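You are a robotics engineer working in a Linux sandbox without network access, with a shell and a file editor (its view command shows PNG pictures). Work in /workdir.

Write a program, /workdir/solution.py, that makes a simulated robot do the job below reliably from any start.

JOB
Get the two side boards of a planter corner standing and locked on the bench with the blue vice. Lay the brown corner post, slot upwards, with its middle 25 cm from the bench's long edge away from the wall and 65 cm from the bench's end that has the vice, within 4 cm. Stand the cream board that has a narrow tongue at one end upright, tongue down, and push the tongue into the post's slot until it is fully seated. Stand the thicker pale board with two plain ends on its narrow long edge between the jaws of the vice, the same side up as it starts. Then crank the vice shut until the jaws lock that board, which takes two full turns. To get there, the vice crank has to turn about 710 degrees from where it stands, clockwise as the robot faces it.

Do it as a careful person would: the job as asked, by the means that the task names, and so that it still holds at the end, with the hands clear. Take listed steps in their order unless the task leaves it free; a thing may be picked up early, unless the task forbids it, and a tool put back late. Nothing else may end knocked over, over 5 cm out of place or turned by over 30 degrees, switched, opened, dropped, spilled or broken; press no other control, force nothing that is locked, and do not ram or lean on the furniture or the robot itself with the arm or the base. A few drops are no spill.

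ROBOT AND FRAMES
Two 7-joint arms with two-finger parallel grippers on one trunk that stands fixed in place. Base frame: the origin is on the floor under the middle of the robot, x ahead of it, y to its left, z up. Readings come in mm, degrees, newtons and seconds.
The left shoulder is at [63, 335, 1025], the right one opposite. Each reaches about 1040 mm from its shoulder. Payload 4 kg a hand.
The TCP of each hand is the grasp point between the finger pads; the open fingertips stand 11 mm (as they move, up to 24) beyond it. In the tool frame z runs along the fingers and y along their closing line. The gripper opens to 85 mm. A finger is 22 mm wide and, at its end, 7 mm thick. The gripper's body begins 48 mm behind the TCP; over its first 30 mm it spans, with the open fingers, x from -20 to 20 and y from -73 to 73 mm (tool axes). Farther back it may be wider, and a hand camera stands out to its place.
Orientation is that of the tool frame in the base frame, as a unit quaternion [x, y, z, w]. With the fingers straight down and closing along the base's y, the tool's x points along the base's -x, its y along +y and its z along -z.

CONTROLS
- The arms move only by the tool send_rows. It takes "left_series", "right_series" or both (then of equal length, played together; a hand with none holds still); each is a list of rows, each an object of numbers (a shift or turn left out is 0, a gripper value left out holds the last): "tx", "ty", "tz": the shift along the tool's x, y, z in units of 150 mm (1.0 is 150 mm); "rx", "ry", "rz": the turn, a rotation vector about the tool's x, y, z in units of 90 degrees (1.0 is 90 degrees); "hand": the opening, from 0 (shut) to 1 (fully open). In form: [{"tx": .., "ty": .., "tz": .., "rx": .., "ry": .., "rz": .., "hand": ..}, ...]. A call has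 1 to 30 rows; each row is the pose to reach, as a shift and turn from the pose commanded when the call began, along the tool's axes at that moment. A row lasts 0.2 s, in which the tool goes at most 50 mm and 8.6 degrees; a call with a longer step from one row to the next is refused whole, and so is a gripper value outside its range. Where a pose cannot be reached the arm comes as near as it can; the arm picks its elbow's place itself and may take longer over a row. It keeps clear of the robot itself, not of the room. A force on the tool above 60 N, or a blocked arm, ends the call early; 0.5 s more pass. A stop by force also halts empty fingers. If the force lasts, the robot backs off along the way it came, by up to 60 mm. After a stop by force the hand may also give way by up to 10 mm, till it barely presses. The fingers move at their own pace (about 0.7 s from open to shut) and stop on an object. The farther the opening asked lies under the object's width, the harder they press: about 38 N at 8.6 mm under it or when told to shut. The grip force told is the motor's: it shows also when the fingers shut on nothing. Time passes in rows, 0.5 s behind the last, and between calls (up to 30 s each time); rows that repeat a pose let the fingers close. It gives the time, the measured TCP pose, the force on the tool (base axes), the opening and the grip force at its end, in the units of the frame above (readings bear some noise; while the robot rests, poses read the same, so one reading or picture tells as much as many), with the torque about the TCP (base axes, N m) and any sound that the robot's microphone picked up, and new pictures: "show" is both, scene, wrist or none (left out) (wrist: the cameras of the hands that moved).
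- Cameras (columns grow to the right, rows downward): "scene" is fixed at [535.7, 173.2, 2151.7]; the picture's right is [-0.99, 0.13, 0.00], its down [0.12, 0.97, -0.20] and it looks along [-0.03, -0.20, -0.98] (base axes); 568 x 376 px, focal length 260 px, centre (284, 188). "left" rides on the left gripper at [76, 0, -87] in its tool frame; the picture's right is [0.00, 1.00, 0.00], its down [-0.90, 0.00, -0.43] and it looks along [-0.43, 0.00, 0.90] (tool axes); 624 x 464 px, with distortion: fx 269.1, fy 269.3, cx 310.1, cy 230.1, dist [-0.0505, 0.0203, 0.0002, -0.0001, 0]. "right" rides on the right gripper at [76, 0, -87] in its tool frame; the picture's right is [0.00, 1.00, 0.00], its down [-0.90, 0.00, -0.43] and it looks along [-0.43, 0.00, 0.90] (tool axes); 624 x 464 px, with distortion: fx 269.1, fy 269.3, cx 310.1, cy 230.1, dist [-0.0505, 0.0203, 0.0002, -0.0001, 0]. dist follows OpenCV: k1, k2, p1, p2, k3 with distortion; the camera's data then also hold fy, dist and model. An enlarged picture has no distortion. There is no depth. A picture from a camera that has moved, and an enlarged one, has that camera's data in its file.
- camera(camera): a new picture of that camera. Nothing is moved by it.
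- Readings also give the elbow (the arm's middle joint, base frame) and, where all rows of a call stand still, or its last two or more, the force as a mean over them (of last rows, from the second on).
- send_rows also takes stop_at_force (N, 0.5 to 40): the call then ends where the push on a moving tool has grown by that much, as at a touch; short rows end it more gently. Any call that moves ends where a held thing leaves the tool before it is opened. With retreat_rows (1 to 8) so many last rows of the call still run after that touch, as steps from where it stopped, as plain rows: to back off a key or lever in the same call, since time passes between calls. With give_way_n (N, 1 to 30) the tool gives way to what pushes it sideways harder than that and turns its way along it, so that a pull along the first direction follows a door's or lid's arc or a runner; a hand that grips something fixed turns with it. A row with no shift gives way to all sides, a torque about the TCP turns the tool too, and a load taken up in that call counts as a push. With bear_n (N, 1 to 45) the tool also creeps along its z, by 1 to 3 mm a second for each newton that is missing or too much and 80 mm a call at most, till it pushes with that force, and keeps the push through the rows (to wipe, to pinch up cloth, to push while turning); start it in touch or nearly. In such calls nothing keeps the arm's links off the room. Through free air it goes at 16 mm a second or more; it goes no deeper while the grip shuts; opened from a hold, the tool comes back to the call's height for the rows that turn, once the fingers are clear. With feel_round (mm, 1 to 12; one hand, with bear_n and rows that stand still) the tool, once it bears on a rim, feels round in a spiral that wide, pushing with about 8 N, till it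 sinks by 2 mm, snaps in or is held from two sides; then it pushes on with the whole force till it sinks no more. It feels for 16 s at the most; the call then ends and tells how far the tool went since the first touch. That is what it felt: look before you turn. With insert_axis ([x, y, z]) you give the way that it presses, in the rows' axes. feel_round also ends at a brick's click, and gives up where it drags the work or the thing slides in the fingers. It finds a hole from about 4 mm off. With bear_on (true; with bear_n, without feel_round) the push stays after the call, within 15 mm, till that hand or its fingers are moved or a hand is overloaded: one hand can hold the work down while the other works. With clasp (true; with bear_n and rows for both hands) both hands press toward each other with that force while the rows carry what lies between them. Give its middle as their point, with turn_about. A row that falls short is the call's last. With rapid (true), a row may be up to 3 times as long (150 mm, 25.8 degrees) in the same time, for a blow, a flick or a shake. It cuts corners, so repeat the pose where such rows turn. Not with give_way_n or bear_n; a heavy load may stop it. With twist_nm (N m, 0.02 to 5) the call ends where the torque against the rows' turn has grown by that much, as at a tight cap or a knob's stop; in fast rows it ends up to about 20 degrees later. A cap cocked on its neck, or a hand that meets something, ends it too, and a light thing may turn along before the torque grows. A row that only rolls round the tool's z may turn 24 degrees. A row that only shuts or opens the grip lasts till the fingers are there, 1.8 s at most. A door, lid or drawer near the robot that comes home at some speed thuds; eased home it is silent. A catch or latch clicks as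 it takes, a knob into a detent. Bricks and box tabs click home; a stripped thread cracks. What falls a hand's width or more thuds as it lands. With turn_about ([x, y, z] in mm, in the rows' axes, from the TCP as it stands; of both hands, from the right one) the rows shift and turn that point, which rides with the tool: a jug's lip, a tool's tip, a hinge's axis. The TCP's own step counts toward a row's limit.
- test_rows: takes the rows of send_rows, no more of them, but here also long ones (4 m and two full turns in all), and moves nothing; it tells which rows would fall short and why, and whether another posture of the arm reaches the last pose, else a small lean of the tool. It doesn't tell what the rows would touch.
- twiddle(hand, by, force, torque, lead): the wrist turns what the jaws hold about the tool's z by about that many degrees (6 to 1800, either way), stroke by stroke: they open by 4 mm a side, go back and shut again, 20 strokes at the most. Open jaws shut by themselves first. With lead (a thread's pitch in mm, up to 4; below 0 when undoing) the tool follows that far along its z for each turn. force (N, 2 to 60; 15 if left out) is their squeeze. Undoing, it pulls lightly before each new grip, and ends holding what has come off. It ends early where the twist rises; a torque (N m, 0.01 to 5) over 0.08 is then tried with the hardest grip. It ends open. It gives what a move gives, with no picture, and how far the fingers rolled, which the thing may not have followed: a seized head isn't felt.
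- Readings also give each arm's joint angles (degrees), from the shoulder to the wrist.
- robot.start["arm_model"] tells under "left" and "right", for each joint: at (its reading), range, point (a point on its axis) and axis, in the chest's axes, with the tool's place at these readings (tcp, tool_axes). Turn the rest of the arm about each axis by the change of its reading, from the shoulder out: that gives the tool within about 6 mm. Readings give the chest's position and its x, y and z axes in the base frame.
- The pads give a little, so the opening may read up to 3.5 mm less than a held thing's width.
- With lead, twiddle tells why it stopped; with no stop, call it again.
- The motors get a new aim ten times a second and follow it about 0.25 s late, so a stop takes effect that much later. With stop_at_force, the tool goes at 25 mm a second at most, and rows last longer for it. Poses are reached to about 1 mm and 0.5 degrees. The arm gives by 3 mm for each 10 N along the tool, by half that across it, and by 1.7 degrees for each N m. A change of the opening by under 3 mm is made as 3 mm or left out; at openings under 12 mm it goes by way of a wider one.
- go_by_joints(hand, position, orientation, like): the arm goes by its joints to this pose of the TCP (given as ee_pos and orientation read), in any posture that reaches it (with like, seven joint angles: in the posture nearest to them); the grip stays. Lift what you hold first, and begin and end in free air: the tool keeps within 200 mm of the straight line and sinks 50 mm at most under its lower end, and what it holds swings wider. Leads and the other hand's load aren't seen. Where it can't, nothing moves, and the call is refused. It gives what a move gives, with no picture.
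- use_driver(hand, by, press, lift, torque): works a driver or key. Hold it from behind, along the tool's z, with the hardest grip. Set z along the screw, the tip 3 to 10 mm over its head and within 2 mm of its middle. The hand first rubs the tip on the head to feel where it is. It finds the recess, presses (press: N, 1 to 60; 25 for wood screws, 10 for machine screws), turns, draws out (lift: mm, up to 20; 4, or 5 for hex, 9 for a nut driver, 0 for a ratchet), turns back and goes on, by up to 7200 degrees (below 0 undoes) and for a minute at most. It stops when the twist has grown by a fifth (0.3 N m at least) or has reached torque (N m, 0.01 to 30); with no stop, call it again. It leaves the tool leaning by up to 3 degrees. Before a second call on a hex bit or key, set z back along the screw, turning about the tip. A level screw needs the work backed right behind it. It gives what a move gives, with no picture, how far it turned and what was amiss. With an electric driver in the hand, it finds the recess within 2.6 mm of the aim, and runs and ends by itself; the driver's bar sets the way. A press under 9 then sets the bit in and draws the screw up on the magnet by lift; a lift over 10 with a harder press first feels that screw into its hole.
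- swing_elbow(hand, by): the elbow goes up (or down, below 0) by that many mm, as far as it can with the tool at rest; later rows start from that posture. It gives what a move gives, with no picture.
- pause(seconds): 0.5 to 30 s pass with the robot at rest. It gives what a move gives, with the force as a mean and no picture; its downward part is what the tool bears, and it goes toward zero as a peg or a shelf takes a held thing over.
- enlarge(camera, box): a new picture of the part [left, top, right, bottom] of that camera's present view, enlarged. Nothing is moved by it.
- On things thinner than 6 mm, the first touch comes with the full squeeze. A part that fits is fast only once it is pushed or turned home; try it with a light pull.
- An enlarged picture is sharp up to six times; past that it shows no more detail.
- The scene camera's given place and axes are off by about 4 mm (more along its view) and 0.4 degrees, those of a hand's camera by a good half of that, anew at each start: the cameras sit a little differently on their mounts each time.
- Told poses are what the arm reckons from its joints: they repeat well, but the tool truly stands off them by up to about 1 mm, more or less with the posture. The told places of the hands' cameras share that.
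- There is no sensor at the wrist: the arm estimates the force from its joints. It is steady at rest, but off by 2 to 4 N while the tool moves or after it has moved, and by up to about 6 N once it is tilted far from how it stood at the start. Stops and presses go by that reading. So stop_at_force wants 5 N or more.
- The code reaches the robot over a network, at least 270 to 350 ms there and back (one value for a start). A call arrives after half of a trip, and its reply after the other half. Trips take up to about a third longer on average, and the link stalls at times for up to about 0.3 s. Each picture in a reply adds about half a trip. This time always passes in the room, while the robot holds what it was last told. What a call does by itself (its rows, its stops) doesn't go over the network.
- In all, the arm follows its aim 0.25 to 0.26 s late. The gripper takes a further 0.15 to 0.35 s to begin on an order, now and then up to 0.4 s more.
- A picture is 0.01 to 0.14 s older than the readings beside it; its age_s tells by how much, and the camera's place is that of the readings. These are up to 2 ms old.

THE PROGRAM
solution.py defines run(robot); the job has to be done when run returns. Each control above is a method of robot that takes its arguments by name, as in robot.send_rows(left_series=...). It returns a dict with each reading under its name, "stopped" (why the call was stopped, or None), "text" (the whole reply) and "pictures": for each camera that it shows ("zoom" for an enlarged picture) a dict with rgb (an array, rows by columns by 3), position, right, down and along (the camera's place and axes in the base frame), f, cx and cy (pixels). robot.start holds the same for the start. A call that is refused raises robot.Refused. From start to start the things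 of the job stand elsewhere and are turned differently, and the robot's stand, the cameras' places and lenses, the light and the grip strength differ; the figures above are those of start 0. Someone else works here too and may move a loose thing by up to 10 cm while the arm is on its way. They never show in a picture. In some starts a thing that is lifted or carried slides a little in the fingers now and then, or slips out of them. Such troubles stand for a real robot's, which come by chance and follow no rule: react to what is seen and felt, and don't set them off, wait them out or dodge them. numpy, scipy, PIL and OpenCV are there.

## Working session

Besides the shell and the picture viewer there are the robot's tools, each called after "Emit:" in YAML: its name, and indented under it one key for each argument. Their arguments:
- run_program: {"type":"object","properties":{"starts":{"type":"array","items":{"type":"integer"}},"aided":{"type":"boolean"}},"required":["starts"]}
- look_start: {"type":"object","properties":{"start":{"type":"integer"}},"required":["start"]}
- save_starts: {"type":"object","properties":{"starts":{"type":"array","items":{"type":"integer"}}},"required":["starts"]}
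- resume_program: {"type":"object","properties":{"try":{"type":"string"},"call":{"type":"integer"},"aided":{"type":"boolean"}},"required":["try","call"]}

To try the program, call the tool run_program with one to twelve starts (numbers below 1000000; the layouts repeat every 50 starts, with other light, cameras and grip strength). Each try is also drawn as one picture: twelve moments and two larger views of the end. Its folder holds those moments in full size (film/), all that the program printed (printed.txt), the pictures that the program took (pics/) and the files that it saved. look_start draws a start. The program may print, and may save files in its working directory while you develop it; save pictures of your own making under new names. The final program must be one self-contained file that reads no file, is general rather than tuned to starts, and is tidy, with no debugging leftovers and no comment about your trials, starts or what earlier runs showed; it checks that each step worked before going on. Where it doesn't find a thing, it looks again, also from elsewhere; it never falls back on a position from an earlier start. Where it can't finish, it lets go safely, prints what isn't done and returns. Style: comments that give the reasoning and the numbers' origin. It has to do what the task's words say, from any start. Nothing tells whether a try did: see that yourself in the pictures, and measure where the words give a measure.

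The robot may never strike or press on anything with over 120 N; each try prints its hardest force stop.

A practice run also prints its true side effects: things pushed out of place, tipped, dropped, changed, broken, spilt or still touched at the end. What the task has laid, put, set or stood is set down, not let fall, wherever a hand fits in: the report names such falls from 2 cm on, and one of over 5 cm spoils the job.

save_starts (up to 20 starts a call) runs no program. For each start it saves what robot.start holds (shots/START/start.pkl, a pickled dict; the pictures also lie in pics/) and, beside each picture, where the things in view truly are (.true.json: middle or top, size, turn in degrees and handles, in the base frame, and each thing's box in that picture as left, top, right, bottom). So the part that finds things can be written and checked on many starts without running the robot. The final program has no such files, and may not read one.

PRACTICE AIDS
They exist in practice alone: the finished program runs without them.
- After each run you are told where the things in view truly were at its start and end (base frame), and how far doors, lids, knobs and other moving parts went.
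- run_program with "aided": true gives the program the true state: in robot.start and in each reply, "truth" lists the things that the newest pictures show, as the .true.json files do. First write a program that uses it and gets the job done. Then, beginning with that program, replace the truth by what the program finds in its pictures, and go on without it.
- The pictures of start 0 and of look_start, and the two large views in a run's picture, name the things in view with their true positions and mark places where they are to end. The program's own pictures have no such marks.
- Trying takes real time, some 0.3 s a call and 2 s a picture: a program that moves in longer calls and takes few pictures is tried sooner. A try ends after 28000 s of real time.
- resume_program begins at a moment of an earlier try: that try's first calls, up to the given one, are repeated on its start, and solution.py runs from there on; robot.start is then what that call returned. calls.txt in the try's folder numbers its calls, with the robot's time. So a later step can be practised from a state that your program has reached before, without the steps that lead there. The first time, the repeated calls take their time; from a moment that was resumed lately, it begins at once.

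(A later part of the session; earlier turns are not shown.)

```bash
cd /workdir; cat src/p6*.py
```

```text
# ---------------------------------------------------------------------------- planning
# Costs rank the ways of doing a step: 1 is one clear drawback, such as a joint near its limit
# or a hand that passes close to something. What can't be done costs infinitely much.

POST_GOAL = (250.0, 650.0)      # from the bench's front edge and from its vice end
HOVER = 110.0                   # from here the camera shows most of a part, at 0.7 mm a pixel
DETOUR = 4.0                    # the cost of having to shift a part before it can be taken
RUN_UP = 235.0                  # from the vice's middle to where the plain board is 20 mm clear of it
TONGUE_LENGTH = TONGUE_TIP - SHOULDER
# How high over its place a part arrives, by what it is put on.
HEADROOM = {BENCH: 30.0, POST: TONGUE_LENGTH + 25, VICE: 25.0}


def room_cost(gap, least):
    return shortfall(gap, 25) if gap >= least else np.inf


def best_posture(arm, world, waypoints, postures=None):
    """The cost of following the waypoints, and the posture to begin in."""
    poses = through(waypoints, 50.0, 15.0)
    tracks = arm.trace(arm.postures(waypoints[0]) if postures is None else postures, [waypoints[0], *poses])
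    if not len(tracks):
        return np.inf, None
    # Drawbacks: limits, an elbow swung far out, and a straight wrist, whose rolls may flip.
    costs = (shortfall(arm.room(tracks).min(1), 20).sum(1) + np.abs(tracks[..., 2]).max(1) / 120
             + shortfall(np.abs(tracks[..., 5]).min(1), 20))
    for k in np.argsort(costs)[:4]:
        if world.distance(arm.spine(tracks[k]), [arm.column]).min() > LINK_RADIUS + 10:
            return costs[k], tracks[k, 0]
    return np.inf, None


@dataclass
class Grip:
    """A way to hold a part across its width. The poses are the tool's, in the part's frame."""
    entry: np.ndarray   # where the fingers shut
    drawn: np.ndarray   # where they then go, to tip the part square to the pads if it is not
    tool: np.ndarray    # while the part is held
    width: float        # between the pads when they first touch
    drags: bool         # too poor a hold to lift the part, which has to stay on the bench
    cost: float

    @property
    def opening(self):
        return min(OPEN, round(self.width) + 18)


def from_above(tool):
    """Whether a hand comes at least 15 degrees from above, and leans less than 55 to a side."""
    return tool[2, 2] < -0.25 and abs(tool[2, 1]) < 0.82


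@dataclass
class Transfer:
    """A way to bring a part to a goal, where it rests on base."""
    arm: Chain
    part: Shape
    grip: Grip
    goal: np.ndarray
    base: Shape
    cost: float = 0.0
    posture: np.ndarray = None
    carry: list = None      # the tool's poses from the part's place to just over its goal

    def over(self, height):
        """The tool's pose with the part that high over its goal."""
        return shift(z=height) @ self.goal @ self.grip.tool

    def height(self):
        return self.arm.pose[2, 3] - self.over(0)[2, 3]

    def held(self):
        """The part's pose, going by the hand's."""
        return self.arm.pose @ invert(self.grip.tool)

    def approach(self, world):
        grasp = world[self.part] @ self.grip.entry
        return [self.arm.raised(grasp @ shift(z=-HOVER)), grasp @ shift(z=-HOVER), grasp]

    def departure(self):
        leave = self.over(0) @ shift(z=-HOVER)
        return [self.over(0), leave, self.arm.raised(leave)]

    def clear(self, world, poses):
        """Whether the loaded hand has room at each pose. A dragged part may keep what it has."""
        part, grip = self.part, self.grip
        ignore = [part, BENCH] if grip.drags else [part]
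        least = 8 if self.base is VICE else 12      # the open jaws leave 10 mm on either side
        if grip.drags:
            least = min(least, world.gap(part, [world[part]], ignore) - 1)
        return ((world.gaps(part, poses @ invert(grip.tool), ignore) > least)
                & (world.gaps(HAND, poses, [part]) > 10)
                & (world.gaps(fingers(grip.opening), poses, [part, BENCH]) > 8))

    def lowest_carry(self, world, waypoints):
        """Raise each pose on the way just enough to clear things: a part that slips falls little."""
        way = np.array([waypoints[0], *through(waypoints, 25.0)])
        if self.grip.drags:
            return list(way) if self.clear(world, way).all() else None

        def at_heights(poses, heights):
            return np.array([self.arm.in_reach(shift(z=height - pose[2, 3]) @ pose)
                             for pose, height in zip(poses, heights)])

        parts = way @ invert(self.grip.tool)
        heights = way[:, 2, 3] - parts[:, 2, 3] + self.part.half_height(parts) + BENCH_Z + HEADROOM[BENCH]
        heights[0] = max(heights[0], way[0, 2, 3] + 20)
        heights[-1] = max(heights[-1], self.over(HEADROOM[self.base])[2, 3])
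        blocked = np.arange(len(way))
        for rise in (0, 20, 20, 20, 25, 25, 30, 40, 50):
            heights[blocked] += rise
            blocked = blocked[~self.clear(world, at_heights(way[blocked], heights[blocked]))]
            if not len(blocked):
                break
        # Each height holds for its neighbours too, and the way to it is a ramp.
        steps = np.abs(np.subtract.outer(*2 * [np.arange(len(way))]))
        way = at_heights(way, (heights - 30 * np.maximum(steps - 1, 0)).max(1))
        return [*way, self.over(way[-1, 2, 3] - self.over(0)[2, 3])] if self.clear(world, way).all() else None

    def check(self, world, posture=None):
        """Choose the way to carry the part, and a posture; return what they cost.

        With a posture given, the hand already hovers over the part.
        """
        done, claws = world.after(self.part, self.goal), fingers(self.grip.opening)
        approach, departure = self.approach(world), self.departure()

        def follow(carry):
            if posture is None:
                return best_posture(self.arm, done, approach + carry + departure)
            return best_posture(self.arm, done, approach[1:] + carry + departure, posture[None])

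        drawn, release = world[self.part] @ self.grip.drawn, self.over(0)
        straight = [drawn, self.over(0 if self.grip.drags else HEADROOM[self.base])]
        if posture is None and follow(straight)[0] == np.inf:
            return np.inf       # a quick test that weeds out most options
        for state, waypoints in ((world, approach), (done, departure[::-1])):
            way = through(waypoints)[:-1]
            if state.gap(HAND, way) < 5 or state.gap(claws, way, [self.part, self.base]) < 3:
                return np.inf
        routes = [([drawn, release], self.base is VICE)]
        if self.base is VICE:
            # Coming in along the gap, a board stays low, and right side up if it slips. The hand
            # waits two rows before the gap, or it would cut the corner.
            beside = shift(*RUN_UP * world[VICE][:3, 1]) @ release
            routes.insert(0, ([drawn, beside, beside, beside, release], 0))
        best = np.inf
        for waypoints, cost in routes:
            if cost + 0.3 < best and (carry := self.lowest_carry(world, waypoints)):
                arm_cost, chosen = follow([drawn, *carry[:-1:2], carry[-1]])
                cost += arm_cost + (max(pose[2, 3] for pose in carry) - self.over(HEADROOM[self.base])[2, 3]) / 100
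                if cost < best:
                    best, self.carry, self.posture = cost, carry, chosen
        return best


def square_hold(size, tilt, offset, depth):
    """The tool's pose with the fingertips' lowest corner that deep, the pads' middle at the offset."""
    tip, sine, cosine = fingertip(size[1]), np.sin(np.radians(tilt)), np.cos(np.radians(tilt))
    z = size[2] / 2 - depth + tip * cosine + 11 * abs(sine)
    return hand_pose(offset - (tip - 10) * sine, 0, z, 0, tilt)


def square_grips(part, base, roll):
    """The grips that come at one of the part's four long faces."""
    _, width, height = size = part.size[[0, 2, 1]] if roll % 180 else part.size
    if base is POST:
        # Tilted toward the tongue, the hand ends up tilted the other way once the board stands,
        # with the camera below, where it sees tongue and slot. The mass centre is at -10.
        spots, tilts, depths = [(0, -10), (0, -45), (0, -75)], (25, 35, 45, 55), (24, 18)
    elif base is VICE:
        # The board stands 11 mm above the jaws; only the thin last 7 mm of a finger fit beside it.
        spots, tilts, depths = [(0, 0), (180, 0)], (0, 15, -15, 30, -30, 45), (18,)
    else:
        spots = [(side, offset) for side, end in ((0, part.low[0, 0]), (180, -part.high[0, 0]))
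                 for offset in (0, end + 15, end + 30, end / 2)]
        tilts, depths = (0, 15, -15, 30, -30, 45, 60, 70), (min(34, height - 6), 20)
    for (side, offset), tilt in itertools.product(spots, tilts):
        for depth in depths:
            tool = turn(x=roll) @ turn(z=side) @ square_hold(size, tilt, offset, depth)
            x, _, z = apply(invert(tool), (TONGUE_TIP + 20, 0, 0)) - CAMERA_PLACE
            if part.distance(invert(tool), HAND.skin).min() < 5 or (base is POST and x > 0.23 * z):
                continue    # the palm would touch, or the slot would lie beyond the picture's rim
            # Only the light tongued board stays level when it is lifted off its middle.
            drags = base is BENCH and abs(offset) > 50 * (part is TONGUED)
            cost = abs(tilt - 35 * (base is POST)) / 60 + abs(offset) / 100 + shortfall(depth, 34) + drags
            yield Grip(tool, tool, tool, width, drags, cost)
            break


def leaning_grips(part):
    """For a board that lies crosswise and too far off, the hand leans over it from the side.

    The far pad takes the far top edge and the near fingertip the near face. Drawn toward the
    robot, the board then rolls on its near bottom edge until it lies flat between the pads.
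    """
    length, width, height = part.size
    # The more the hand leans, the less deep it may grip before its near finger meets the bench.
    if part is PLAIN:
        rolls, leans, offsets = (0,), ((15, 20), (25, 20), (35, 20), (45, 15)), (0, 30 - length / 2)
    else:
        rolls, leans, offsets = (0, 180), ((6, 18), (12, 12)), (0,)
    for roll, side, sign, (lean, depth), tilt, offset in itertools.product(
            rolls, (0, 180), (1, -1), leans, (0, 25), offsets):
        far, frame = sign * width / 2, turn(x=roll) @ turn(z=side)
        held = square_hold(part.size, tilt, offset, depth)
        span = (width + (depth - 4) * np.sin(np.radians(lean))) / np.cos(np.radians(lean))
        # The far pad keeps its place on the edge while the fingers shut, and grow 4 mm longer.
        opened = shift(y=-sign * (span - width) / 2) @ held
        entry, drawn = (frame @ edge @ turn(x=sign * lean) @ invert(edge) @ tool for edge, tool in
                        ((shift(0, far, height / 2), opened), (shift(0, -far, -height / 2), held)))
        cost = 2.5 + lean / 15 + 2 * shortfall(depth, 20) + tilt / 60 + abs(offset) / 100 + (offset != 0)
        yield Grip(entry, drawn, frame @ held, span, offset != 0, cost)


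@functools.lru_cache(maxsize=None)
def grips(part, base):
    """The ways to hold a part that is to be put on base."""
    rolls = (0,) if base is VICE else (0, 90, 180, 270)
    found = [grip for roll in rolls for grip in square_grips(part, base, roll)]
    return found + list(leaning_grips(part) if base is BENCH and part is not POST else ())


def hand_room(world, grip, tool, *touched):
    """What it costs that other things are near the hand while it is round a part."""
    return (room_cost(world.gap(HAND, [tool], touched[:1]), 8)
            + room_cost(world.gap(fingers(grip.opening), [tool], touched), 3))


def holds_in_reach(world, arms, part, base):
    """The (arm, grip, cost) by which a part can be taken where it is."""
    pose = world[part]
    for arm, grip in itertools.product(arms, grips(part, base)):
        grasp = pose @ grip.entry
        needs_bench = grip.drags or grip.drawn is not grip.entry
        if from_above(grasp) and (lies_well(part, pose) or not needs_bench) and arm.reaches(grasp):
            if (room := hand_room(world, grip, grasp, part, BENCH)) < np.inf:
                yield arm, grip, grip.cost + room + shortfall(WRIST_REACH - arm.stretch(grasp), 70)


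def plan_transfer(world, holds, part, goals, base, banned=(), below=np.inf):
    """The cheapest transfer to one of the goals, given as (pose, cost); None if there is none."""
    options = []
    for (arm, grip, hold_cost), (goal, cost) in itertools.product(holds, goals):
        grasp, release = world[part] @ grip.entry, goal @ grip.tool
        swing = abs(wrap(heading(release[:, 1]) - heading(grasp[:, 1])))
        cost += hold_cost + shortfall(WRIST_REACH - arm.stretch(release), 70) + swing / 300
        # Near half a turn, the least correction would send the wrist round the other way.
        if (swing < 172 and from_above(release) and arm.stretch(release) < WRIST_REACH - 6
                and (not grip.drags or goal[2, :3] @ world[part][2, :3] > 0.5)
                and not any(arm is other and max(apart(grasp, a) + apart(release, b)) < 10 for other, a, b in banned)):
            options.append(Transfer(arm, part, grip, goal, base, cost))
    best = None
    for option in sorted(options, key=lambda option: option.cost)[:100]:
        if option.cost + 0.4 >= below:
            break
        if option.arm.reaches(option.over(0)):
            option.cost += hand_room(world, option.grip, option.over(0), part, base)
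            option.cost += option.check(world) if option.cost < below else 0
            if option.cost < below:
                best, below = option, option.cost
    return best


def in_slot(post, side=90):
    """The tongued board with its shoulders on the post."""
    return post @ shift(z=POST.size[2] / 2) @ turn(z=side) @ turn(y=90) @ shift(x=-SHOULDER)


def in_vice(vice, side=90):
    return vice @ shift(z=VICE_BED + PLAIN.size[2] / 2) @ turn(z=side)


def plan_tongued(world, arms, banned=()):
    goals = [(in_slot(world[POST], side), 0) for side in (90, -90)]
    return plan_transfer(world, holds_in_reach(world, arms, TONGUED, POST), TONGUED, goals, POST, banned)


def plan_plain(world, arms, banned=()):
    goals = [(in_vice(world[VICE], side), 0) for side in (90, -90)]
    return plan_transfer(world, holds_in_reach(world, arms, PLAIN, VICE), PLAIN, goals, VICE, banned)


def slot_cost(world, arms):
    """How well any arm could work at the slot, whatever way the tongued board came there."""
    costs = []
    for arm, side, grip in itertools.product(arms, (90, -90), grips(TONGUED, POST)[:2]):
        release = in_slot(world[POST], side) @ grip.tool
        if arm.reaches(release):
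            route = [shift(z=HEADROOM[POST]) @ release, release, release @ shift(z=-HOVER)]
            costs.append(best_posture(arm, world, route)[0])
    return min(costs, default=np.inf)


def plan_post(world, arms, banned=()):
    """The post's turn is free. It is chosen so that the boards can follow, if possible at once."""
    options = []
    for yaw in range(0, 180, 15):
        goal = world[BENCH] @ shift(*POST_GOAL, POST.size[2] / 2) @ turn(z=yaw)
        laid = world.after(POST, goal)
        cost = room_cost(world.gap(POST, [goal], [POST, BENCH]) - 8, 4)
        if cost < np.inf:
            options.append((cost, slot_cost(laid, arms), laid))
    best, below, holds = None, np.inf, list(holds_in_reach(world, arms, POST, BENCH))
    for cost, at_slot, laid in sorted(options, key=lambda option: option[0] + option[1]):
        goals = [(laid[POST] @ turn(z=side), cost) for side in (0, 180)]
        if post := plan_transfer(world, holds, POST, goals, BENCH, banned, below - at_slot - 0.5):
            tongued = plan_tongued(laid, arms)
            post.cost += tongued.cost if tongued else at_slot + DETOUR
            if post.cost < below and not plan_plain(laid.after(TONGUED, in_slot(laid[POST])), arms):
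                post.cost += DETOUR
            if post.cost < below:
                best, below = post, post.cost
    return best


def cost_of(plan):
    return plan.cost if plan else np.inf


def plan_aside(world, arms, part, next_plan=None, banned=(), on_end=False):
    """Bring a part to a free place, off the post's goal, from which next_plan(world) does best.

    Failing that, to any free place clearly nearer to the robot.
    """
    bench, start = world[BENCH], laid_flat(part, world[part])
    centre = apply(bench, [(*POST_GOAL, 30)])
    # How it is to rest there, against how it first lay; all stances fill the same space.
    if on_end:
        stances = [turn(z=side) @ turn(y=end) for side in (0, 180) for end in (90, -90)]
    elif part is TONGUED:
        edge = 90 * (abs(world[part][2, 1]) > abs(world[part][2, 2]) + 0.2)
        stances = [turn(x=edge), turn(x=edge + 180)]
    else:
        stances = [turn(), turn(z=180)]
    stances = [shift(z=part.half_height(stance) - part.size[2] / 2) @ stance for stance in stances]
    holds = [(arm, grip, cost) for arm, grip, cost in holds_in_reach(world, arms, part, BENCH)
             if any(from_above(stance @ grip.tool) for stance in stances)]
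    if not holds:
        return None

    def awkwardness(pose):
        """How far beyond easy reach a part lies; a hand can tilt along it, so that way is cheap.

        The tongued board is taken from behind, so its tongue should point away from the arm.
        """
        x, y, _ = apply(invert(pose), [arm.shoulder for arm in arms]).T
        far = np.maximum(0, np.hypot(np.maximum(np.abs(x) - 130, 0), y) - 600) / 80
        askew = np.maximum(0, np.abs(heading((-x, y))) - 45) / 45
        return (far + askew * (part is TONGUED)).min()

    places = []
    step = 25 if min(holds, key=lambda hold: hold[2])[1].drags else 45
    for i, j, yaw in itertools.product(range(-9, 10), range(-9, 10), range(-180, 180, 20)):
        place = shift(i * step, j * step) @ start @ turn(z=yaw)
        cost = np.hypot(i, j) * step / 400 + abs(yaw) / 300
        if (abs(yaw) <= 90 or part is TONGUED) and cost > 0.1:
            places.append((place, cost + awkwardness(place)))
    best, below, fallback, tried = None, np.inf, None, []
    least = min(cost for *_, cost in holds) + (2 if next_plan else 1)   # what any place will add
    queue = [(cost, k, 0) for k, (_, cost) in enumerate(places)]
    heapq.heapify(queue)
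    while queue and queue[0][0] + least < below and len(tried) < (25 if best else 60):
        cost, k, judged = heapq.heappop(queue)
        place = places[k][0]
        goal = place @ stances[0]
        if not judged:
            if apply(invert(bench) @ goal, part.skin)[:, :2].min() > 5:
                # The post, 155 mm to its corners, should be free to lie any way round.
                cost += 0 if part is POST else 6 * shortfall(part.distance(goal, centre)[0], 185)
                gap = world.gap(part, [goal], [part, BENCH])
                if gap > 20:
                    heapq.heappush(queue, (cost + 2 * shortfall(gap, 55), k, 1))
            continue
        if (any(np.less(apart(place, other), (2.5 * step, 15)).all() for other in tried)
                or all(arm.stretch(place @ stance @ grip.tool) > WRIST_REACH - 6
                       for (arm, grip, _), stance in itertools.product(holds, stances))):
            continue
        tried.append(place)
        later = cost_of(next_plan(world.after(part, goal))) if next_plan else 0
        goals = [(place @ stance, cost) for stance in stances]
        if later < below:
            if plan := plan_transfer(world, holds, part, goals, BENCH, banned, below - later):
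                best, below = plan, plan.cost + later
        elif not best and not fallback and awkwardness(place) < awkwardness(start) - 0.5:
            fallback = plan_transfer(world, holds, part, goals, BENCH, banned)
    return best or fallback


def in_place(world, part):
    """Whether a part has been set down where the job wants it."""
    # Between the jaws there is no room to take the plain board again, so it may stay as it fell.
    if part not in world.poses or (part in world.fallen and part is not PLAIN):
        return False
    pose = world[part]
    if part is POST:
        # The job allows 40 mm; the bench's edges are known to within 10.
        return lies_well(POST, pose) and np.hypot(*(invert(world[BENCH]) @ pose)[:2, 3] - POST_GOAL) < 25
    if part is TONGUED:
        return in_place(world, POST) and any(np.less(apart(pose, in_slot(world[POST], side)), (8, 6)).all()
                                             for side in (90, -90))
    across, along, up = (invert(world[VICE]) @ pose)[:3, 3] - (0, 0, VICE_BED + PLAIN.size[2] / 2)
    return abs(across) < 15 and abs(along) < 40 and abs(up) < 5 and pose[2, 2] > 0.99


def plan_next(world, arms, banned=()):
    """The next transfer in the job's order, or one that makes way for it; None if there is none."""
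    def aside(part, next_plan=None, state=world):
        return plan_aside(state, arms, part, next_plan, banned)

    def post(state):
        return plan_post(state, arms, banned)

    def tongued(state):
        return plan_tongued(state, arms, banned)

    def plain(state):
        return plan_plain(state, arms, banned)

    def plain_later(state):
        return plain(state.after(TONGUED, in_slot(state[POST])))

    def plain_alone(state):
        return plain(state.after(POST, shift(z=-1000)))

    def set_free(part, *neighbours):
        """Shift whatever leaves the fingers no room at a part."""
        for other in neighbours:
            if other.distance(world[other], apply(world[part], part.skin)).min() < 100:
                plan = aside(other, lambda state: aside(part, None, state))
                if plan and aside(part, None, world.after(other, plan.goal)):
                    return plan
        return None

    def put_right(part, next_plan):
        """A hand can't roll a part by a quarter turn without meeting the bench. So if need be
        the part is stood on end, to be taken anew from there."""
        return (aside(part, next_plan) or aside(part)
                or plan_aside(world, arms, part, lambda state: aside(part, None, state), banned, on_end=True))

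    def toward_post():
        # A board far off has to be dragged nearer, which is easiest before the post lies there.
        if not in_place(world, PLAIN) and not plain_alone(world) and (plan := aside(PLAIN, plain_alone)):
            return plan
        if plan := post(world):
            laid = world.after(POST, plan.goal)
            # A board that the post would shut in has to go first.
            for part, next_plan in ((TONGUED, tongued), (PLAIN, plain_later)):
                if not (in_place(world, part) or next_plan(laid) or aside(part, next_plan, laid)):
                    if first := aside(part, lambda state: next_plan(state.after(POST, laid[POST]))):
                        return first
            return plan
        centre = apply(world[BENCH], [(*POST_GOAL, 30)])
        for part, next_plan in ((PLAIN, plain_alone), (TONGUED, None)):
            if part.distance(world[part], centre)[0] < 170 and (plan := aside(part, next_plan)):
                return plan
        return aside(POST, post) or set_free(POST, TONGUED, PLAIN)

    def toward_tongued():
        if not in_place(world, PLAIN) and not plain_later(world):
            if plan := aside(PLAIN, plain_later) or set_free(PLAIN, POST):
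                return plan
        if plan := tongued(world) or aside(TONGUED, tongued):
            return plan
        if (plan := post(world)) and tongued(world.after(POST, plan.goal)):
            return plan
        return set_free(TONGUED, POST, PLAIN)

    # A part that has fallen askew is first laid as it should lie.
    for part, next_plan in ((TONGUED, tongued if in_place(world, POST) else None), (PLAIN, plain_alone), (POST, None)):
        if not lies_well(part, world[part]) and not in_place(world, part) and (plan := put_right(part, next_plan)):
            return plan
    if not in_place(world, POST):
        return toward_post()
    if not in_place(world, TONGUED):
        return toward_tongued()
    return plain(world) or aside(PLAIN, plain)


@dataclass
class Cranking:
    """A way to hold the crank's handle. The handle spins on its pin, so the hand keeps its turn."""
    arm: Chain
    tool: np.ndarray    # the tool's pose in the handle's frame
    cost: float
    posture: np.ndarray = None

    def at(self, world, angle):
        return handle_pose(world[VICE], angle) @ self.tool


def plan_cranking(world, arms, first, last, banned=()):
    options = []
    for roll, lean, side in itertools.product(range(-80, 81, 20), (10, 25, 40, 55), (0, 180)):
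        # The hand leans back from the vice, or its body would meet the hub at the circle's bottom.
        tool = turn(x=roll) @ hand_pose(-5, 0, 0, 0, lean) @ turn(z=side)
        circle = [handle_pose(world[VICE], angle) @ tool for angle in range(0, 360, 20)]
        cost = (room_cost(world.gap(HAND, circle), 10) + room_cost(world.gap(fingers(OPEN), circle), 5)
                + abs(lean - 25) / 40 + abs(roll) / 120 + side / 400)
        options += [Cranking(arm, tool, cost) for arm in arms
                    if not any(arm is other.arm and np.allclose(tool, other.tool) for other in banned)]
    best, below = None, np.inf
    for option in sorted(options, key=lambda option: option.cost):
        if option.cost + 0.3 >= below:
            break
        circle = [option.at(world, angle) for angle in np.arange(first, last + 30, 20)]
        hover, leave = (option.at(world, angle) @ shift(z=-HOVER) for angle in (first, last))
        route = [option.arm.raised(hover), hover, *circle, leave, option.arm.raised(leave)]
        cost, option.posture = best_posture(option.arm, world, route)
        if option.cost + cost < below and world.gap(HAND, through(route[:3]) + through(route[-3:])) > 10:
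            best, below = option, option.cost + cost
    return best
```

```bash
cd /workdir; cat src/p3*.py; cat dev/cr.py; cat dev/lg.sh
```

```text
# ---------------------------------------------------------------------------- vision

def contrast_along_rows(colours):
    """Change of colour per pixel. Woods differ less in hue than in light, so hue counts double."""
    return np.linalg.norm((colours[:, 2:] - colours[:, :-2]) * (0.5, 1.0, 1.0), axis=2)


def camera_pose(picture):
    pose = shift(*picture["position"])
    axes = np.array([picture["right"], picture["down"], picture["along"]], float).T
    pose[:3, :3] = Rotation.from_matrix(axes).as_matrix()
    return pose


class View:
    """One picture with its camera.

    Colours are kept as logarithms, so that exposure and colour cast only add constants:
    light (brightness), red (red over green) and yellow (green over blue).
    """

    def __init__(self, picture, correction=np.eye(4), blinds=()):
        self.pose = camera_pose(picture) @ correction
        self.eye = place_of(self.pose)
        self.focal = np.array([picture["f"], picture.get("fy", picture["f"])])
        self.centre = np.array([picture["cx"], picture["cy"]]) - 0.5
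        self.distortion = picture.get("dist", np.zeros(5))
        self.blinds = list(blinds)
        rgb = np.log(cv2.GaussianBlur(np.float32(picture["rgb"]), (0, 0), 0.7) + 8)
        self.colour = np.dstack([rgb.mean(2), rgb[..., 0] - rgb[..., 1], rgb[..., 1] - rgb[..., 2]])
        self.extent = np.array(self.colour.shape[1::-1])
        self.grain = np.median(contrast_along_rows(self.colour))

    def move(self, by):
        self.pose = shift(*by) @ self.pose
        self.eye = place_of(self.pose)

    def project(self, points):
        local = apply(invert(self.pose), points)
        x, y = np.moveaxis(local[..., :2] / np.maximum(local[..., 2:], 1e-3), -1, 0)
        k1, k2, p1, p2, k3 = self.distortion
        r2 = np.minimum(x * x + y * y, 9.0)
        gain = 1 + r2 * (k1 + r2 * (k2 + r2 * k3))
        bent = np.stack([x * gain + 2 * p1 * x * y + p2 * (r2 + 2 * x * x),
                         y * gain + 2 * p2 * x * y + p1 * (r2 + 2 * y * y)], -1)
        return np.clip(self.centre + self.focal * bent, -1e4, 1e4)

    def sees(self, points, others=()):
        """Whether each point is in the picture, and not behind the hand or the other things."""
        pixels = self.project(points)
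        seen = ((pixels > 2) & (pixels < self.extent - 3)).all(1)
        for shape, pose in [*self.blinds, *others]:
            seen[seen] = ~shape.hides(pose, self.eye, points[seen], 2.0)
        return seen

    def sample(self, pixels):
        pixels = np.float32(pixels)
        return cv2.remap(self.colour, pixels[..., 0], pixels[..., 1], cv2.INTER_LINEAR,
                         borderMode=cv2.BORDER_REPLICATE)

    def from_above(self, grid, height, others=()):
        """The colours on a level plane over the grid's cells, and which cells are seen."""
        points = grid.points + (0, 0, height)
        seen = self.sees(points.reshape(-1, 3), others).reshape(points.shape[:2])
        return self.sample(self.project(points)), seen


class Grid:
    """Square cells on a level plane: rows along the frame's x, columns along its y."""

    def __init__(self, frame, x0, x1, y0, y1, cell):
        self.frame = frame @ shift(x0, y0)
        self.cell = cell
        self.x, self.y = np.meshgrid(np.arange(x0, x1, cell), np.arange(y0, y1, cell), indexing="ij")
        self.points = apply(frame, np.dstack([self.x, self.y, 0 * self.x]))

    def indices(self, points):
        return apply(invert(self.frame), points)[:, :2].T / self.cell


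def best_matches(grid, image, seen, pattern, radius, yaws, count):
    """Slide and turn a pattern over an image; return the best (score, pose), well apart.

    pattern(x, y) gives a list of (mask, weight); the score is the weighted sum of the image's
    means over the masks. Each mask has to be at least one third in sight.
    """
    half = int(radius // grid.cell)
    x, y = np.mgrid[half:-half - 1:-1, half:-half - 1:-1] * grid.cell
    rows, columns = seen.shape
    padded = [fft.next_fast_len(size + half) for size in seen.shape]
    # One convolution gives both sums: the image's in its real part, the sight's in the other.
    spectrum = fft.fft2(np.complex64((image + 1j) * seen), padded)
    best, best_yaw = np.full(seen.shape, -9.0), np.zeros(seen.shape)
    for yaw in yaws:
        c, s = np.cos(np.radians(yaw)), np.sin(np.radians(yaw))
        score = np.zeros(seen.shape)
        for mask, weight in pattern(c * x + s * y, c * y - s * x):
            sums = fft.ifft2(spectrum * fft.fft2(np.float32(mask / mask.sum()), padded))
            sums = sums[half:half + rows, half:half + columns]
            score += np.where(sums.imag > 1 / 3, weight * sums.real / np.maximum(sums.imag, 0.1), -9.0)
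        best_yaw[score > best] = yaw
        best = np.maximum(best, score)
    matches = []
    for _ in range(count):
        cell = np.unravel_index(best.argmax(), best.shape)
        matches.append((best[cell], grid.frame @ shift(*np.multiply(cell, grid.cell))
                        @ turn(z=best_yaw[cell])))
        best[np.hypot(grid.x - grid.x[cell], grid.y - grid.y[cell]) < 60] = -9.0
    return matches


def within(x, y, box, grow=0.0):
    return (x > box[0] - grow) & (x < box[1] + grow) & (y > box[2] - grow) & (y < box[3] + grow)


@dataclass
class Fit:
    pose: np.ndarray
    support: float      # share of the marks in sight that lie on an edge of the picture
    ends: float         # the same for the crosswise edges; NaN if none are in sight
    in_sight: float     # share of the marks facing the camera that the picture shows


def edge_profiles(view, pixels, normals, reach):
    """Contrast per pixel across each mark, from -reach to +reach, averaged along the edge."""
    tangents = normals[:, ::-1] * (1, -1)
    across = pixels[:, None] + np.arange(-reach - 1, reach + 2)[:, None] * normals[:, None]
    colours = np.mean([view.sample(across + k * tangents[:, None]) for k in (-3, -1.5, 0, 1.5, 3)], 0)
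    return contrast_along_rows(colours)


def trial_offsets(slopes, size):
    """Some 8000 offsets up to size that move the marks in even steps; and that step, in pixels.

    slopes holds how each freedom moves each mark. Freedoms often do nearly the same, as
    depth and tilt do, so the grid follows their principal directions.
    """
    directions = np.linalg.svd(slopes, full_matrices=False)[2]
    extents = size * np.abs(directions).sum(1)
    sweeps = extents * np.percentile(np.abs(slopes @ directions.T), 97, axis=0)
    step = 0.7
    while np.prod(2 * np.ceil(sweeps / step) + 1) > 8000:
        step *= 1.1
    halves = np.ceil(sweeps / step).astype(int)
    axes = [np.arange(-half, half + 1) * extent / max(half, 1) for half, extent in zip(halves, extents)]
    trials = np.reshape(np.meshgrid(*axes), (len(axes), -1)).T @ directions
    return trials[np.abs(trials).max(1) <= 1.1 * size], step


def fit_edges(view, shape, pose, spans, others=(), pivot=None):
    """Move a shape until its edges lie on the picture's.

    spans tells how far it may be off along and about the axes of pivot (by default level axes
    through its middle); 0 holds that freedom fixed. Three ever finer searches over the first
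    three freedoms find the right edges, and least squares then gets below a pixel.
    """
    spans = np.array(spans, float)
    free = np.flatnonzero(spans)
    pivot = shift(*place_of(pose)) if pivot is None else pivot
    offset = np.zeros(len(free))

    def moved(values):
        six = np.zeros(6)
        six[free] = values * spans[free]
        return pivot @ shift(*six[:3]) @ turn(*six[3:]) @ invert(pivot) @ pose

    for size in (1.0, 0.45, 0.2, 0, 0, 0):
        now = moved(offset)
        clarity = shape.mark_weights(apply(invert(now), view.eye))
        seen = (clarity > 0) & view.sees(apply(now, shape.marks), others)
        if seen.sum() < 12:
            return Fit(pose, 0.0, 0.0, 0.0)
        marks, directions, counts = shape.marks[seen], shape.mark_directions[seen], clarity[seen]
        pixels = view.project(apply(now, marks))
        tangents = view.project(apply(now, marks + directions)) - pixels
        normals = tangents[:, ::-1] * (1, -1) / (np.linalg.norm(tangents, axis=1)[:, None] + 1e-9)
        slopes = np.array([((view.project(apply(moved(offset + 0.01 * unit), marks)) - pixels)
                            * normals).sum(1) / 0.01 for unit in np.eye(len(free))]).T
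        reach = int(np.clip(size * np.abs(slopes[:, :3]).sum(1).max(), 0, 110)) + 6
        contrast = edge_profiles(view, pixels, normals, reach)
        # An edge is a crest of the contrast that stands well above the picture's grain. It counts
        # less beside a higher crest, as a bevel's inner rim does beside the outline.
        crests = (contrast ** 2 / (contrast ** 2 + (2.5 * view.grain) ** 2)
                  * (contrast >= ndimage.maximum_filter1d(contrast, 3, axis=1)))
        rank = np.sqrt(contrast / (ndimage.maximum_filter1d(contrast, 15, axis=1) + 1e-9))
        rows = np.arange(len(pixels))
        if size:
            trials, step = trial_offsets(slopes[:, :3], size)
            kernel = np.maximum(0, 1 - np.abs(np.arange(-12, 13)) / (step + 1.3))
            votes = ndimage.grey_dilation(crests * rank, structure=kernel[None] - 1, mode="constant").clip(0)
            columns = np.rint(trials @ slopes[:, :3].T).astype(int) + reach
            scores = votes[rows, columns.clip(0, 2 * reach)] @ counts / counts.sum()
            # Where the edges leave a choice, the given pose is the likelier one.
            offset[:3] += trials[np.argmax(scores - 0.02 * np.linalg.norm(offset[:3] + trials, axis=1))]
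            continue
        nearness = np.exp(-0.5 * (np.arange(-reach, reach + 1) / 1.5) ** 2)
        peak = (crests * nearness)[:, 1:-1].argmax(1) + 1
        before, at, after = (contrast[rows, peak + k] for k in (-1, 0, 1))
        errors = peak - reach + np.clip((after - before) / (2 * (2 * at - before - after) + 1e-9), -.5, .5)
        weights = counts * crests[rows, peak] / (1 + errors ** 2) ** 2
        # Neighbouring marks share their errors, hence the firm pull back to the given pose.
        normal = slopes.T @ (weights[:, None] * slopes) + 4 * np.eye(len(free))
        offset += np.linalg.solve(normal, slopes.T @ (weights * errors) - 4 * offset)
    hits, crosswise = crests[rows, peak] * (np.abs(errors) < 1.5), counts * (np.abs(directions[:, 0]) < 0.5)
    ends = hits @ crosswise / (crosswise.sum() + 1) if crosswise.sum() > 4 else np.nan
    return Fit(moved(offset), hits @ counts / counts.sum(), ends, counts.sum() / clarity.sum())


def level(spread, angle):
    """The spans of a thing that lies on the bench."""
    return spread, spread, 0, 0, 0, angle


def best_of(found):
    """The most credible of some (match score, fit), or None if none is credible.

    On the right thing, score and support both lie near 0.85. A fit that is partly out of
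    sight has had fewer chances to fail, so it counts less.
    """
    def credit(pair):
        score, fit = pair
        return (min(score, 1) + fit.support) / 2 * min(1, 0.6 + fit.in_sight / 2)

    best = max(found, key=credit, default=None)
    return best[1] if best and credit(best) > 0.5 and best[1].support > 0.55 and best[1].ends > 0.4 else None


def find_vice(view, grid, others=()):
    """Search the grid for the blue body with its two wooden stripes."""
    colour, seen = view.from_above(grid, VICE_TOP - 10, others)

    def pattern(x, y):
        liners = within(x, y, FIXED_LINER, 2) | within(x, y, MOVING_LINER, 2)
        body = within(x, y, VICE_BASE) & ~within(np.abs(x), y, FIXED_LINER, 8)
        around = within(x, y, VICE_BASE, 30) & ~within(x, y, VICE_BASE, 6)
        return [(liners & (np.abs(y) < 50), 0.3), (around, 0.7), (body, -1.0)]

    # The body is 0.46 bluer than the bench. A side face in view draws the match sideways, by
    # up to half the vice's height.
    warmth = (colour[..., 1] + colour[..., 2]) / 0.46
    return best_of([(score, fit_edges(view, VICE, pose, (15, 55, 0, 0, 0, 5), others, pivot=pose))
                    for score, pose in best_matches(grid, warmth, seen, pattern, 220,
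                                                    range(-90, 91, 5), 3) if score > 0.4])


def find_crank(views, vice):
    """The crank's angle from the top: where a warm stripe shows the wooden handle in all views."""
    angles = np.arange(-180, 180, 2.0)
    total = np.zeros(len(angles))
    for view in views:
        for k, angle in enumerate(angles):
            axis = apply(handle_pose(vice, angle), np.outer(np.linspace(-30, 30, 12), (1, 0, 0)))
            across = np.cross(vice[:3, 0], axis[0] - view.eye)
            offsets = np.outer((-22, -17, -7, 0, 7, 17, 22), across / np.linalg.norm(across))
            points = axis + offsets[:, None]
            if view.sees(points[3]).all():
                warmth = view.sample(view.project(points))[..., 1:].sum(2).mean(1)
                total[k] += warmth[2:5].mean() - max(warmth[:2].mean(), warmth[5:].mean())
    # The handle is about 0.2 warmer than the floor or the robot behind it.
    return angles[total.argmax()] if total.max() > 0.1 else None


def bench_colour(view, bench, others=()):
    """The bare wood fills most of any view of the bench top, so it is the median there."""
    colour, seen = view.from_above(Grid(bench, 20, BENCH_DEPTH - 100, 20, 1400, 10.0), 0, others)
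    return np.median(colour[seen], 0) if seen.any() else np.zeros(3)


def likeness(part, off):
    """How much each difference from the bench's colour looks like a part's top, from 0 to 1.

    Shade changes the light but hardly the hue, so the light counts a quarter. Overexposure
    changes how far a colour lies from the bench's, but little in which direction.
    """
    wanted, found = np.multiply(COLOURS[part], (0.25, 1, 1)), off * (0.25, 1, 1)
    along = found @ wanted / np.linalg.norm(wanted)
    cosine = along / (np.linalg.norm(found, axis=2) + 1e-6)
    return np.clip(along / np.linalg.norm(wanted) / 0.8, 0, 1) * np.clip((cosine - 0.6) * 4, 0, 1)


def find_part(view, part, bench, grid, others):
    """Search the grid for a part that lies as it should."""
    length, width, height = part.size
    colour, seen = view.from_above(grid, height, others)
    alike = likeness(part, colour - bench_colour(view, bench, others))

    def pattern(x, y):
        x, y = np.abs(x) - length / 2, np.abs(y) - width / 2
        return [((x < 0) & (y < 0), 1.0), ((x < 0) & (y > 6) & (y < 30), -0.5),
                ((x > 6) & (x < 30) & (y < 0), -0.5)]

    fits = []
    for score, pose in best_matches(grid, alike, seen, pattern, length / 2 + 40, range(0, 180, 6), 3):
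        for end in (0, 180) if part is TONGUED else (0,):
            guess = pose @ shift(z=height / 2) @ turn(z=end)
            if score > 0.3:
                fits.append((score, fit_edges(view, part, guess, (30, 25, 0, 0, 0, 7), others, guess)))
    return best_of(fits)


class Evidence:
    """A view, prepared for scoring thousands of poses of a part at once, each from 0 to 1."""

    def __init__(self, view, part, bench, others):
        self.view, self.part = view, part
        pixels = np.dstack(np.meshgrid(*map(np.arange, view.extent)))
        rays = np.dstack([(pixels - view.centre) / view.focal, np.ones(pixels.shape[:2])])
        self.seen = view.sees(apply(view.pose, 500 * rays.reshape(-1, 3))).reshape(pixels.shape[:2])
        self.alike = likeness(part, view.colour - bench_colour(view, bench, others))
        # Edges are what fit_edges takes for one, here in hundredths of the picture's grain.
        colour = np.float32(view.colour * (0.5, 1, 1) * 100 / view.grain)
        dx, dy = (cv2.Sobel(colour, cv2.CV_32F, *order) / 4 for order in ((1, 0), (0, 1)))
        edges = cv2.Canny(np.int16(dx), np.int16(dy), 200, 350, L2gradient=True) > 0
        across = np.degrees(np.arctan2(2 * (dx * dy).sum(2), (dx * dx - dy * dy).sum(2))) / 2
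        self.edge_distances = np.array([
            ndimage.distance_transform_edt(~edges | (np.abs(wrap(across + 90 - along, 180)) > 20))
            for along in range(0, 180, 15)])

    def cells(self, pixels):
        columns, rows = np.moveaxis(np.rint(pixels).astype(int).clip(0, self.view.extent - 1), -1, 0)
        return rows, columns

    def colour(self, middle_lines):
        """How well the colour fits just over the part's middle line. What is not seen counts 0.4."""
        cells = self.cells(self.view.project(middle_lines + (0, 0, self.part.size.min() / 2)))
        return np.where(self.seen[cells], self.alike[cells], 0.4).mean(1)

    def outline(self, poses, reach):
        """How near some 90 marks are to edges that run their way, within reach pixels."""
        part, view = self.part, self.view
        which = slice(None, None, len(part.marks) // 90 | 1)
        weights = part.mark_weights((view.eye - poses[:, None, :3, 3]) @ poses[:, :3, :3], which)
        pixels = view.project(apply_each(poses, part.marks[which]))
        runs = view.project(apply_each(poses, part.marks[which] + part.mark_directions[which])) - pixels
        ways, cells = np.rint(heading(np.moveaxis(runs, -1, 0)) / 15).astype(int) % 12, self.cells(pixels)
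        hits = np.where(self.seen[cells], shortfall(self.edge_distances[(ways, *cells)], reach), 0.3)
        return (hits * weights).sum(1) / weights.sum(1)


class PoseSearch:
    """Finds a part in any pose: leaning on something, lying on top of it, rolled over or on end."""

    def __init__(self, views, part, bench, others):
        self.evidence = [Evidence(view, part, bench, others) for view in views]
        self.part, self.others = part, others
        self.random = np.random.default_rng(0)

    def score(self, poses, reach):
        """With no reach, by colour alone. A pose inside another thing or the bench loses half."""
        lines = apply_each(poses, np.outer(np.linspace(-0.4, 0.4, 7), (self.part.size[0], 0, 0)))
        points = lines.reshape(-1, 3)
        room = np.min([points[:, 2] - BENCH_Z, *(shape.distance(pose, points) for shape, pose in self.others)], 0)
        scores = [0.3 * each.colour(lines) + (0.7 * each.outline(poses, reach) if reach else 0)
                  for each in self.evidence]
        return np.mean(scores, 0) - shortfall(room.clip(0), 8).reshape(len(poses), -1).mean(1) / 2

    def guesses(self, near, count=150000):
        """The likeliest of many poses round a point. Most rest on the bench with a face nearly up."""
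        random = self.random
        pitch = random.uniform(-90, 90, count) * random.choice((0, 0.5, 1), count)
        roll = 90 * random.integers(4, size=count) + random.uniform(-45, 45, count) * random.choice((0, 0, 1), count)
        poses = stack(Rotation.from_euler("ZYX", np.c_[random.uniform(0, 360, count), pitch, roll], degrees=True),
                      near + random.normal(0, 90, (count, 3)))
        poses[:, 2, 3] = BENCH_Z + self.part.half_height(poses) + random.uniform(-40, VICE_TOP + 10, count).clip(0)
        for reach, keep in ((0, 6000), (12, 200)):
            poses = poses[np.argsort(-self.score(poses, reach))[:keep]]
        return poses

    def refine(self, poses, reaches):
        """Let each pose climb by ever smaller random steps, halving the field; the best, and its score."""
        for reach in reaches:
            brood = int(np.clip(2400 / len(poses), 16, 100))
            for _ in range(4):
                sizes = reach * self.random.uniform(0.1, 1.2, (len(poses) * brood, 1))
                sizes[::brood] = 0
                turns, shifts = self.random.normal(size=(2, len(sizes), 3)) * sizes
                # A turn about the part's length moves its edges far less than the other turns do.
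                trials = poses.repeat(brood, 0) @ stack(Rotation.from_rotvec(turns * (2, 0.6, 0.6), True), shifts)
                scores = self.score(trials, reach).reshape(-1, brood)
                poses = trials[scores.argmax(1) + brood * np.arange(len(poses))]
            poses = poses[np.argsort(-scores.max(1))[:(len(poses) + 1) // 2]]
        return poses[0], scores.max()
import re,glob,sys
from viz import *
for d in sorted(sum((glob.glob('/workdir/runs/'+a+'*') for a in sys.argv[1:]),[])):
    s=int(d.split('start')[1]); V=true_vice(truth(s%50)); L=open(d+'/log.txt').read().split('PLAN crank')[-1].split("'hand': 0.0")[1].split("'hand': 1.0")[0].split('\n')
    R=[]
    for l in L[:-1]:
        m=re.search(r'\[([^\]]*)\] F \[([^\]]*)\]',l)
        if m:
            x,y,z=apply(invert(V),np.array(m[1].split(),float)); R.append((np.hypot(y,z-75)-85,x,np.linalg.norm(np.array(m[2].split(),float))))
    R=np.array(R); print(d[-7:],'%.1f..%.1f x%.0f..%.0f F%.0f'%(R[:,0].min(),R[:,0].max(),R[:,1].min(),R[:,1].max(),R[:,2].max()),end=' | ')
#!/bin/sh
# lg.sh run [from-call to-call] : short log, or full log between calls
d=$(ls -d /workdir/runs/$1* | tail -1)
if [ -z "$2" ]; then grep -v "^.\{6,11\}   [lr] " $d/log.txt | grep -v "find_vice\| survey \| spot " | cut -c1-165
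else awk -v a=$2 -v b=$3 '{c=substr($2,2)+0; if(c>=a&&c<=b) print}' $d/log.txt | sed "s/the force on the tool changed by as much as was asked; the commanded pose now lies on the row's line, as far along as the tool got/TOUCH/; s/{'stop_at_force': 10}/feel/" | cut -c1-200; fi
```

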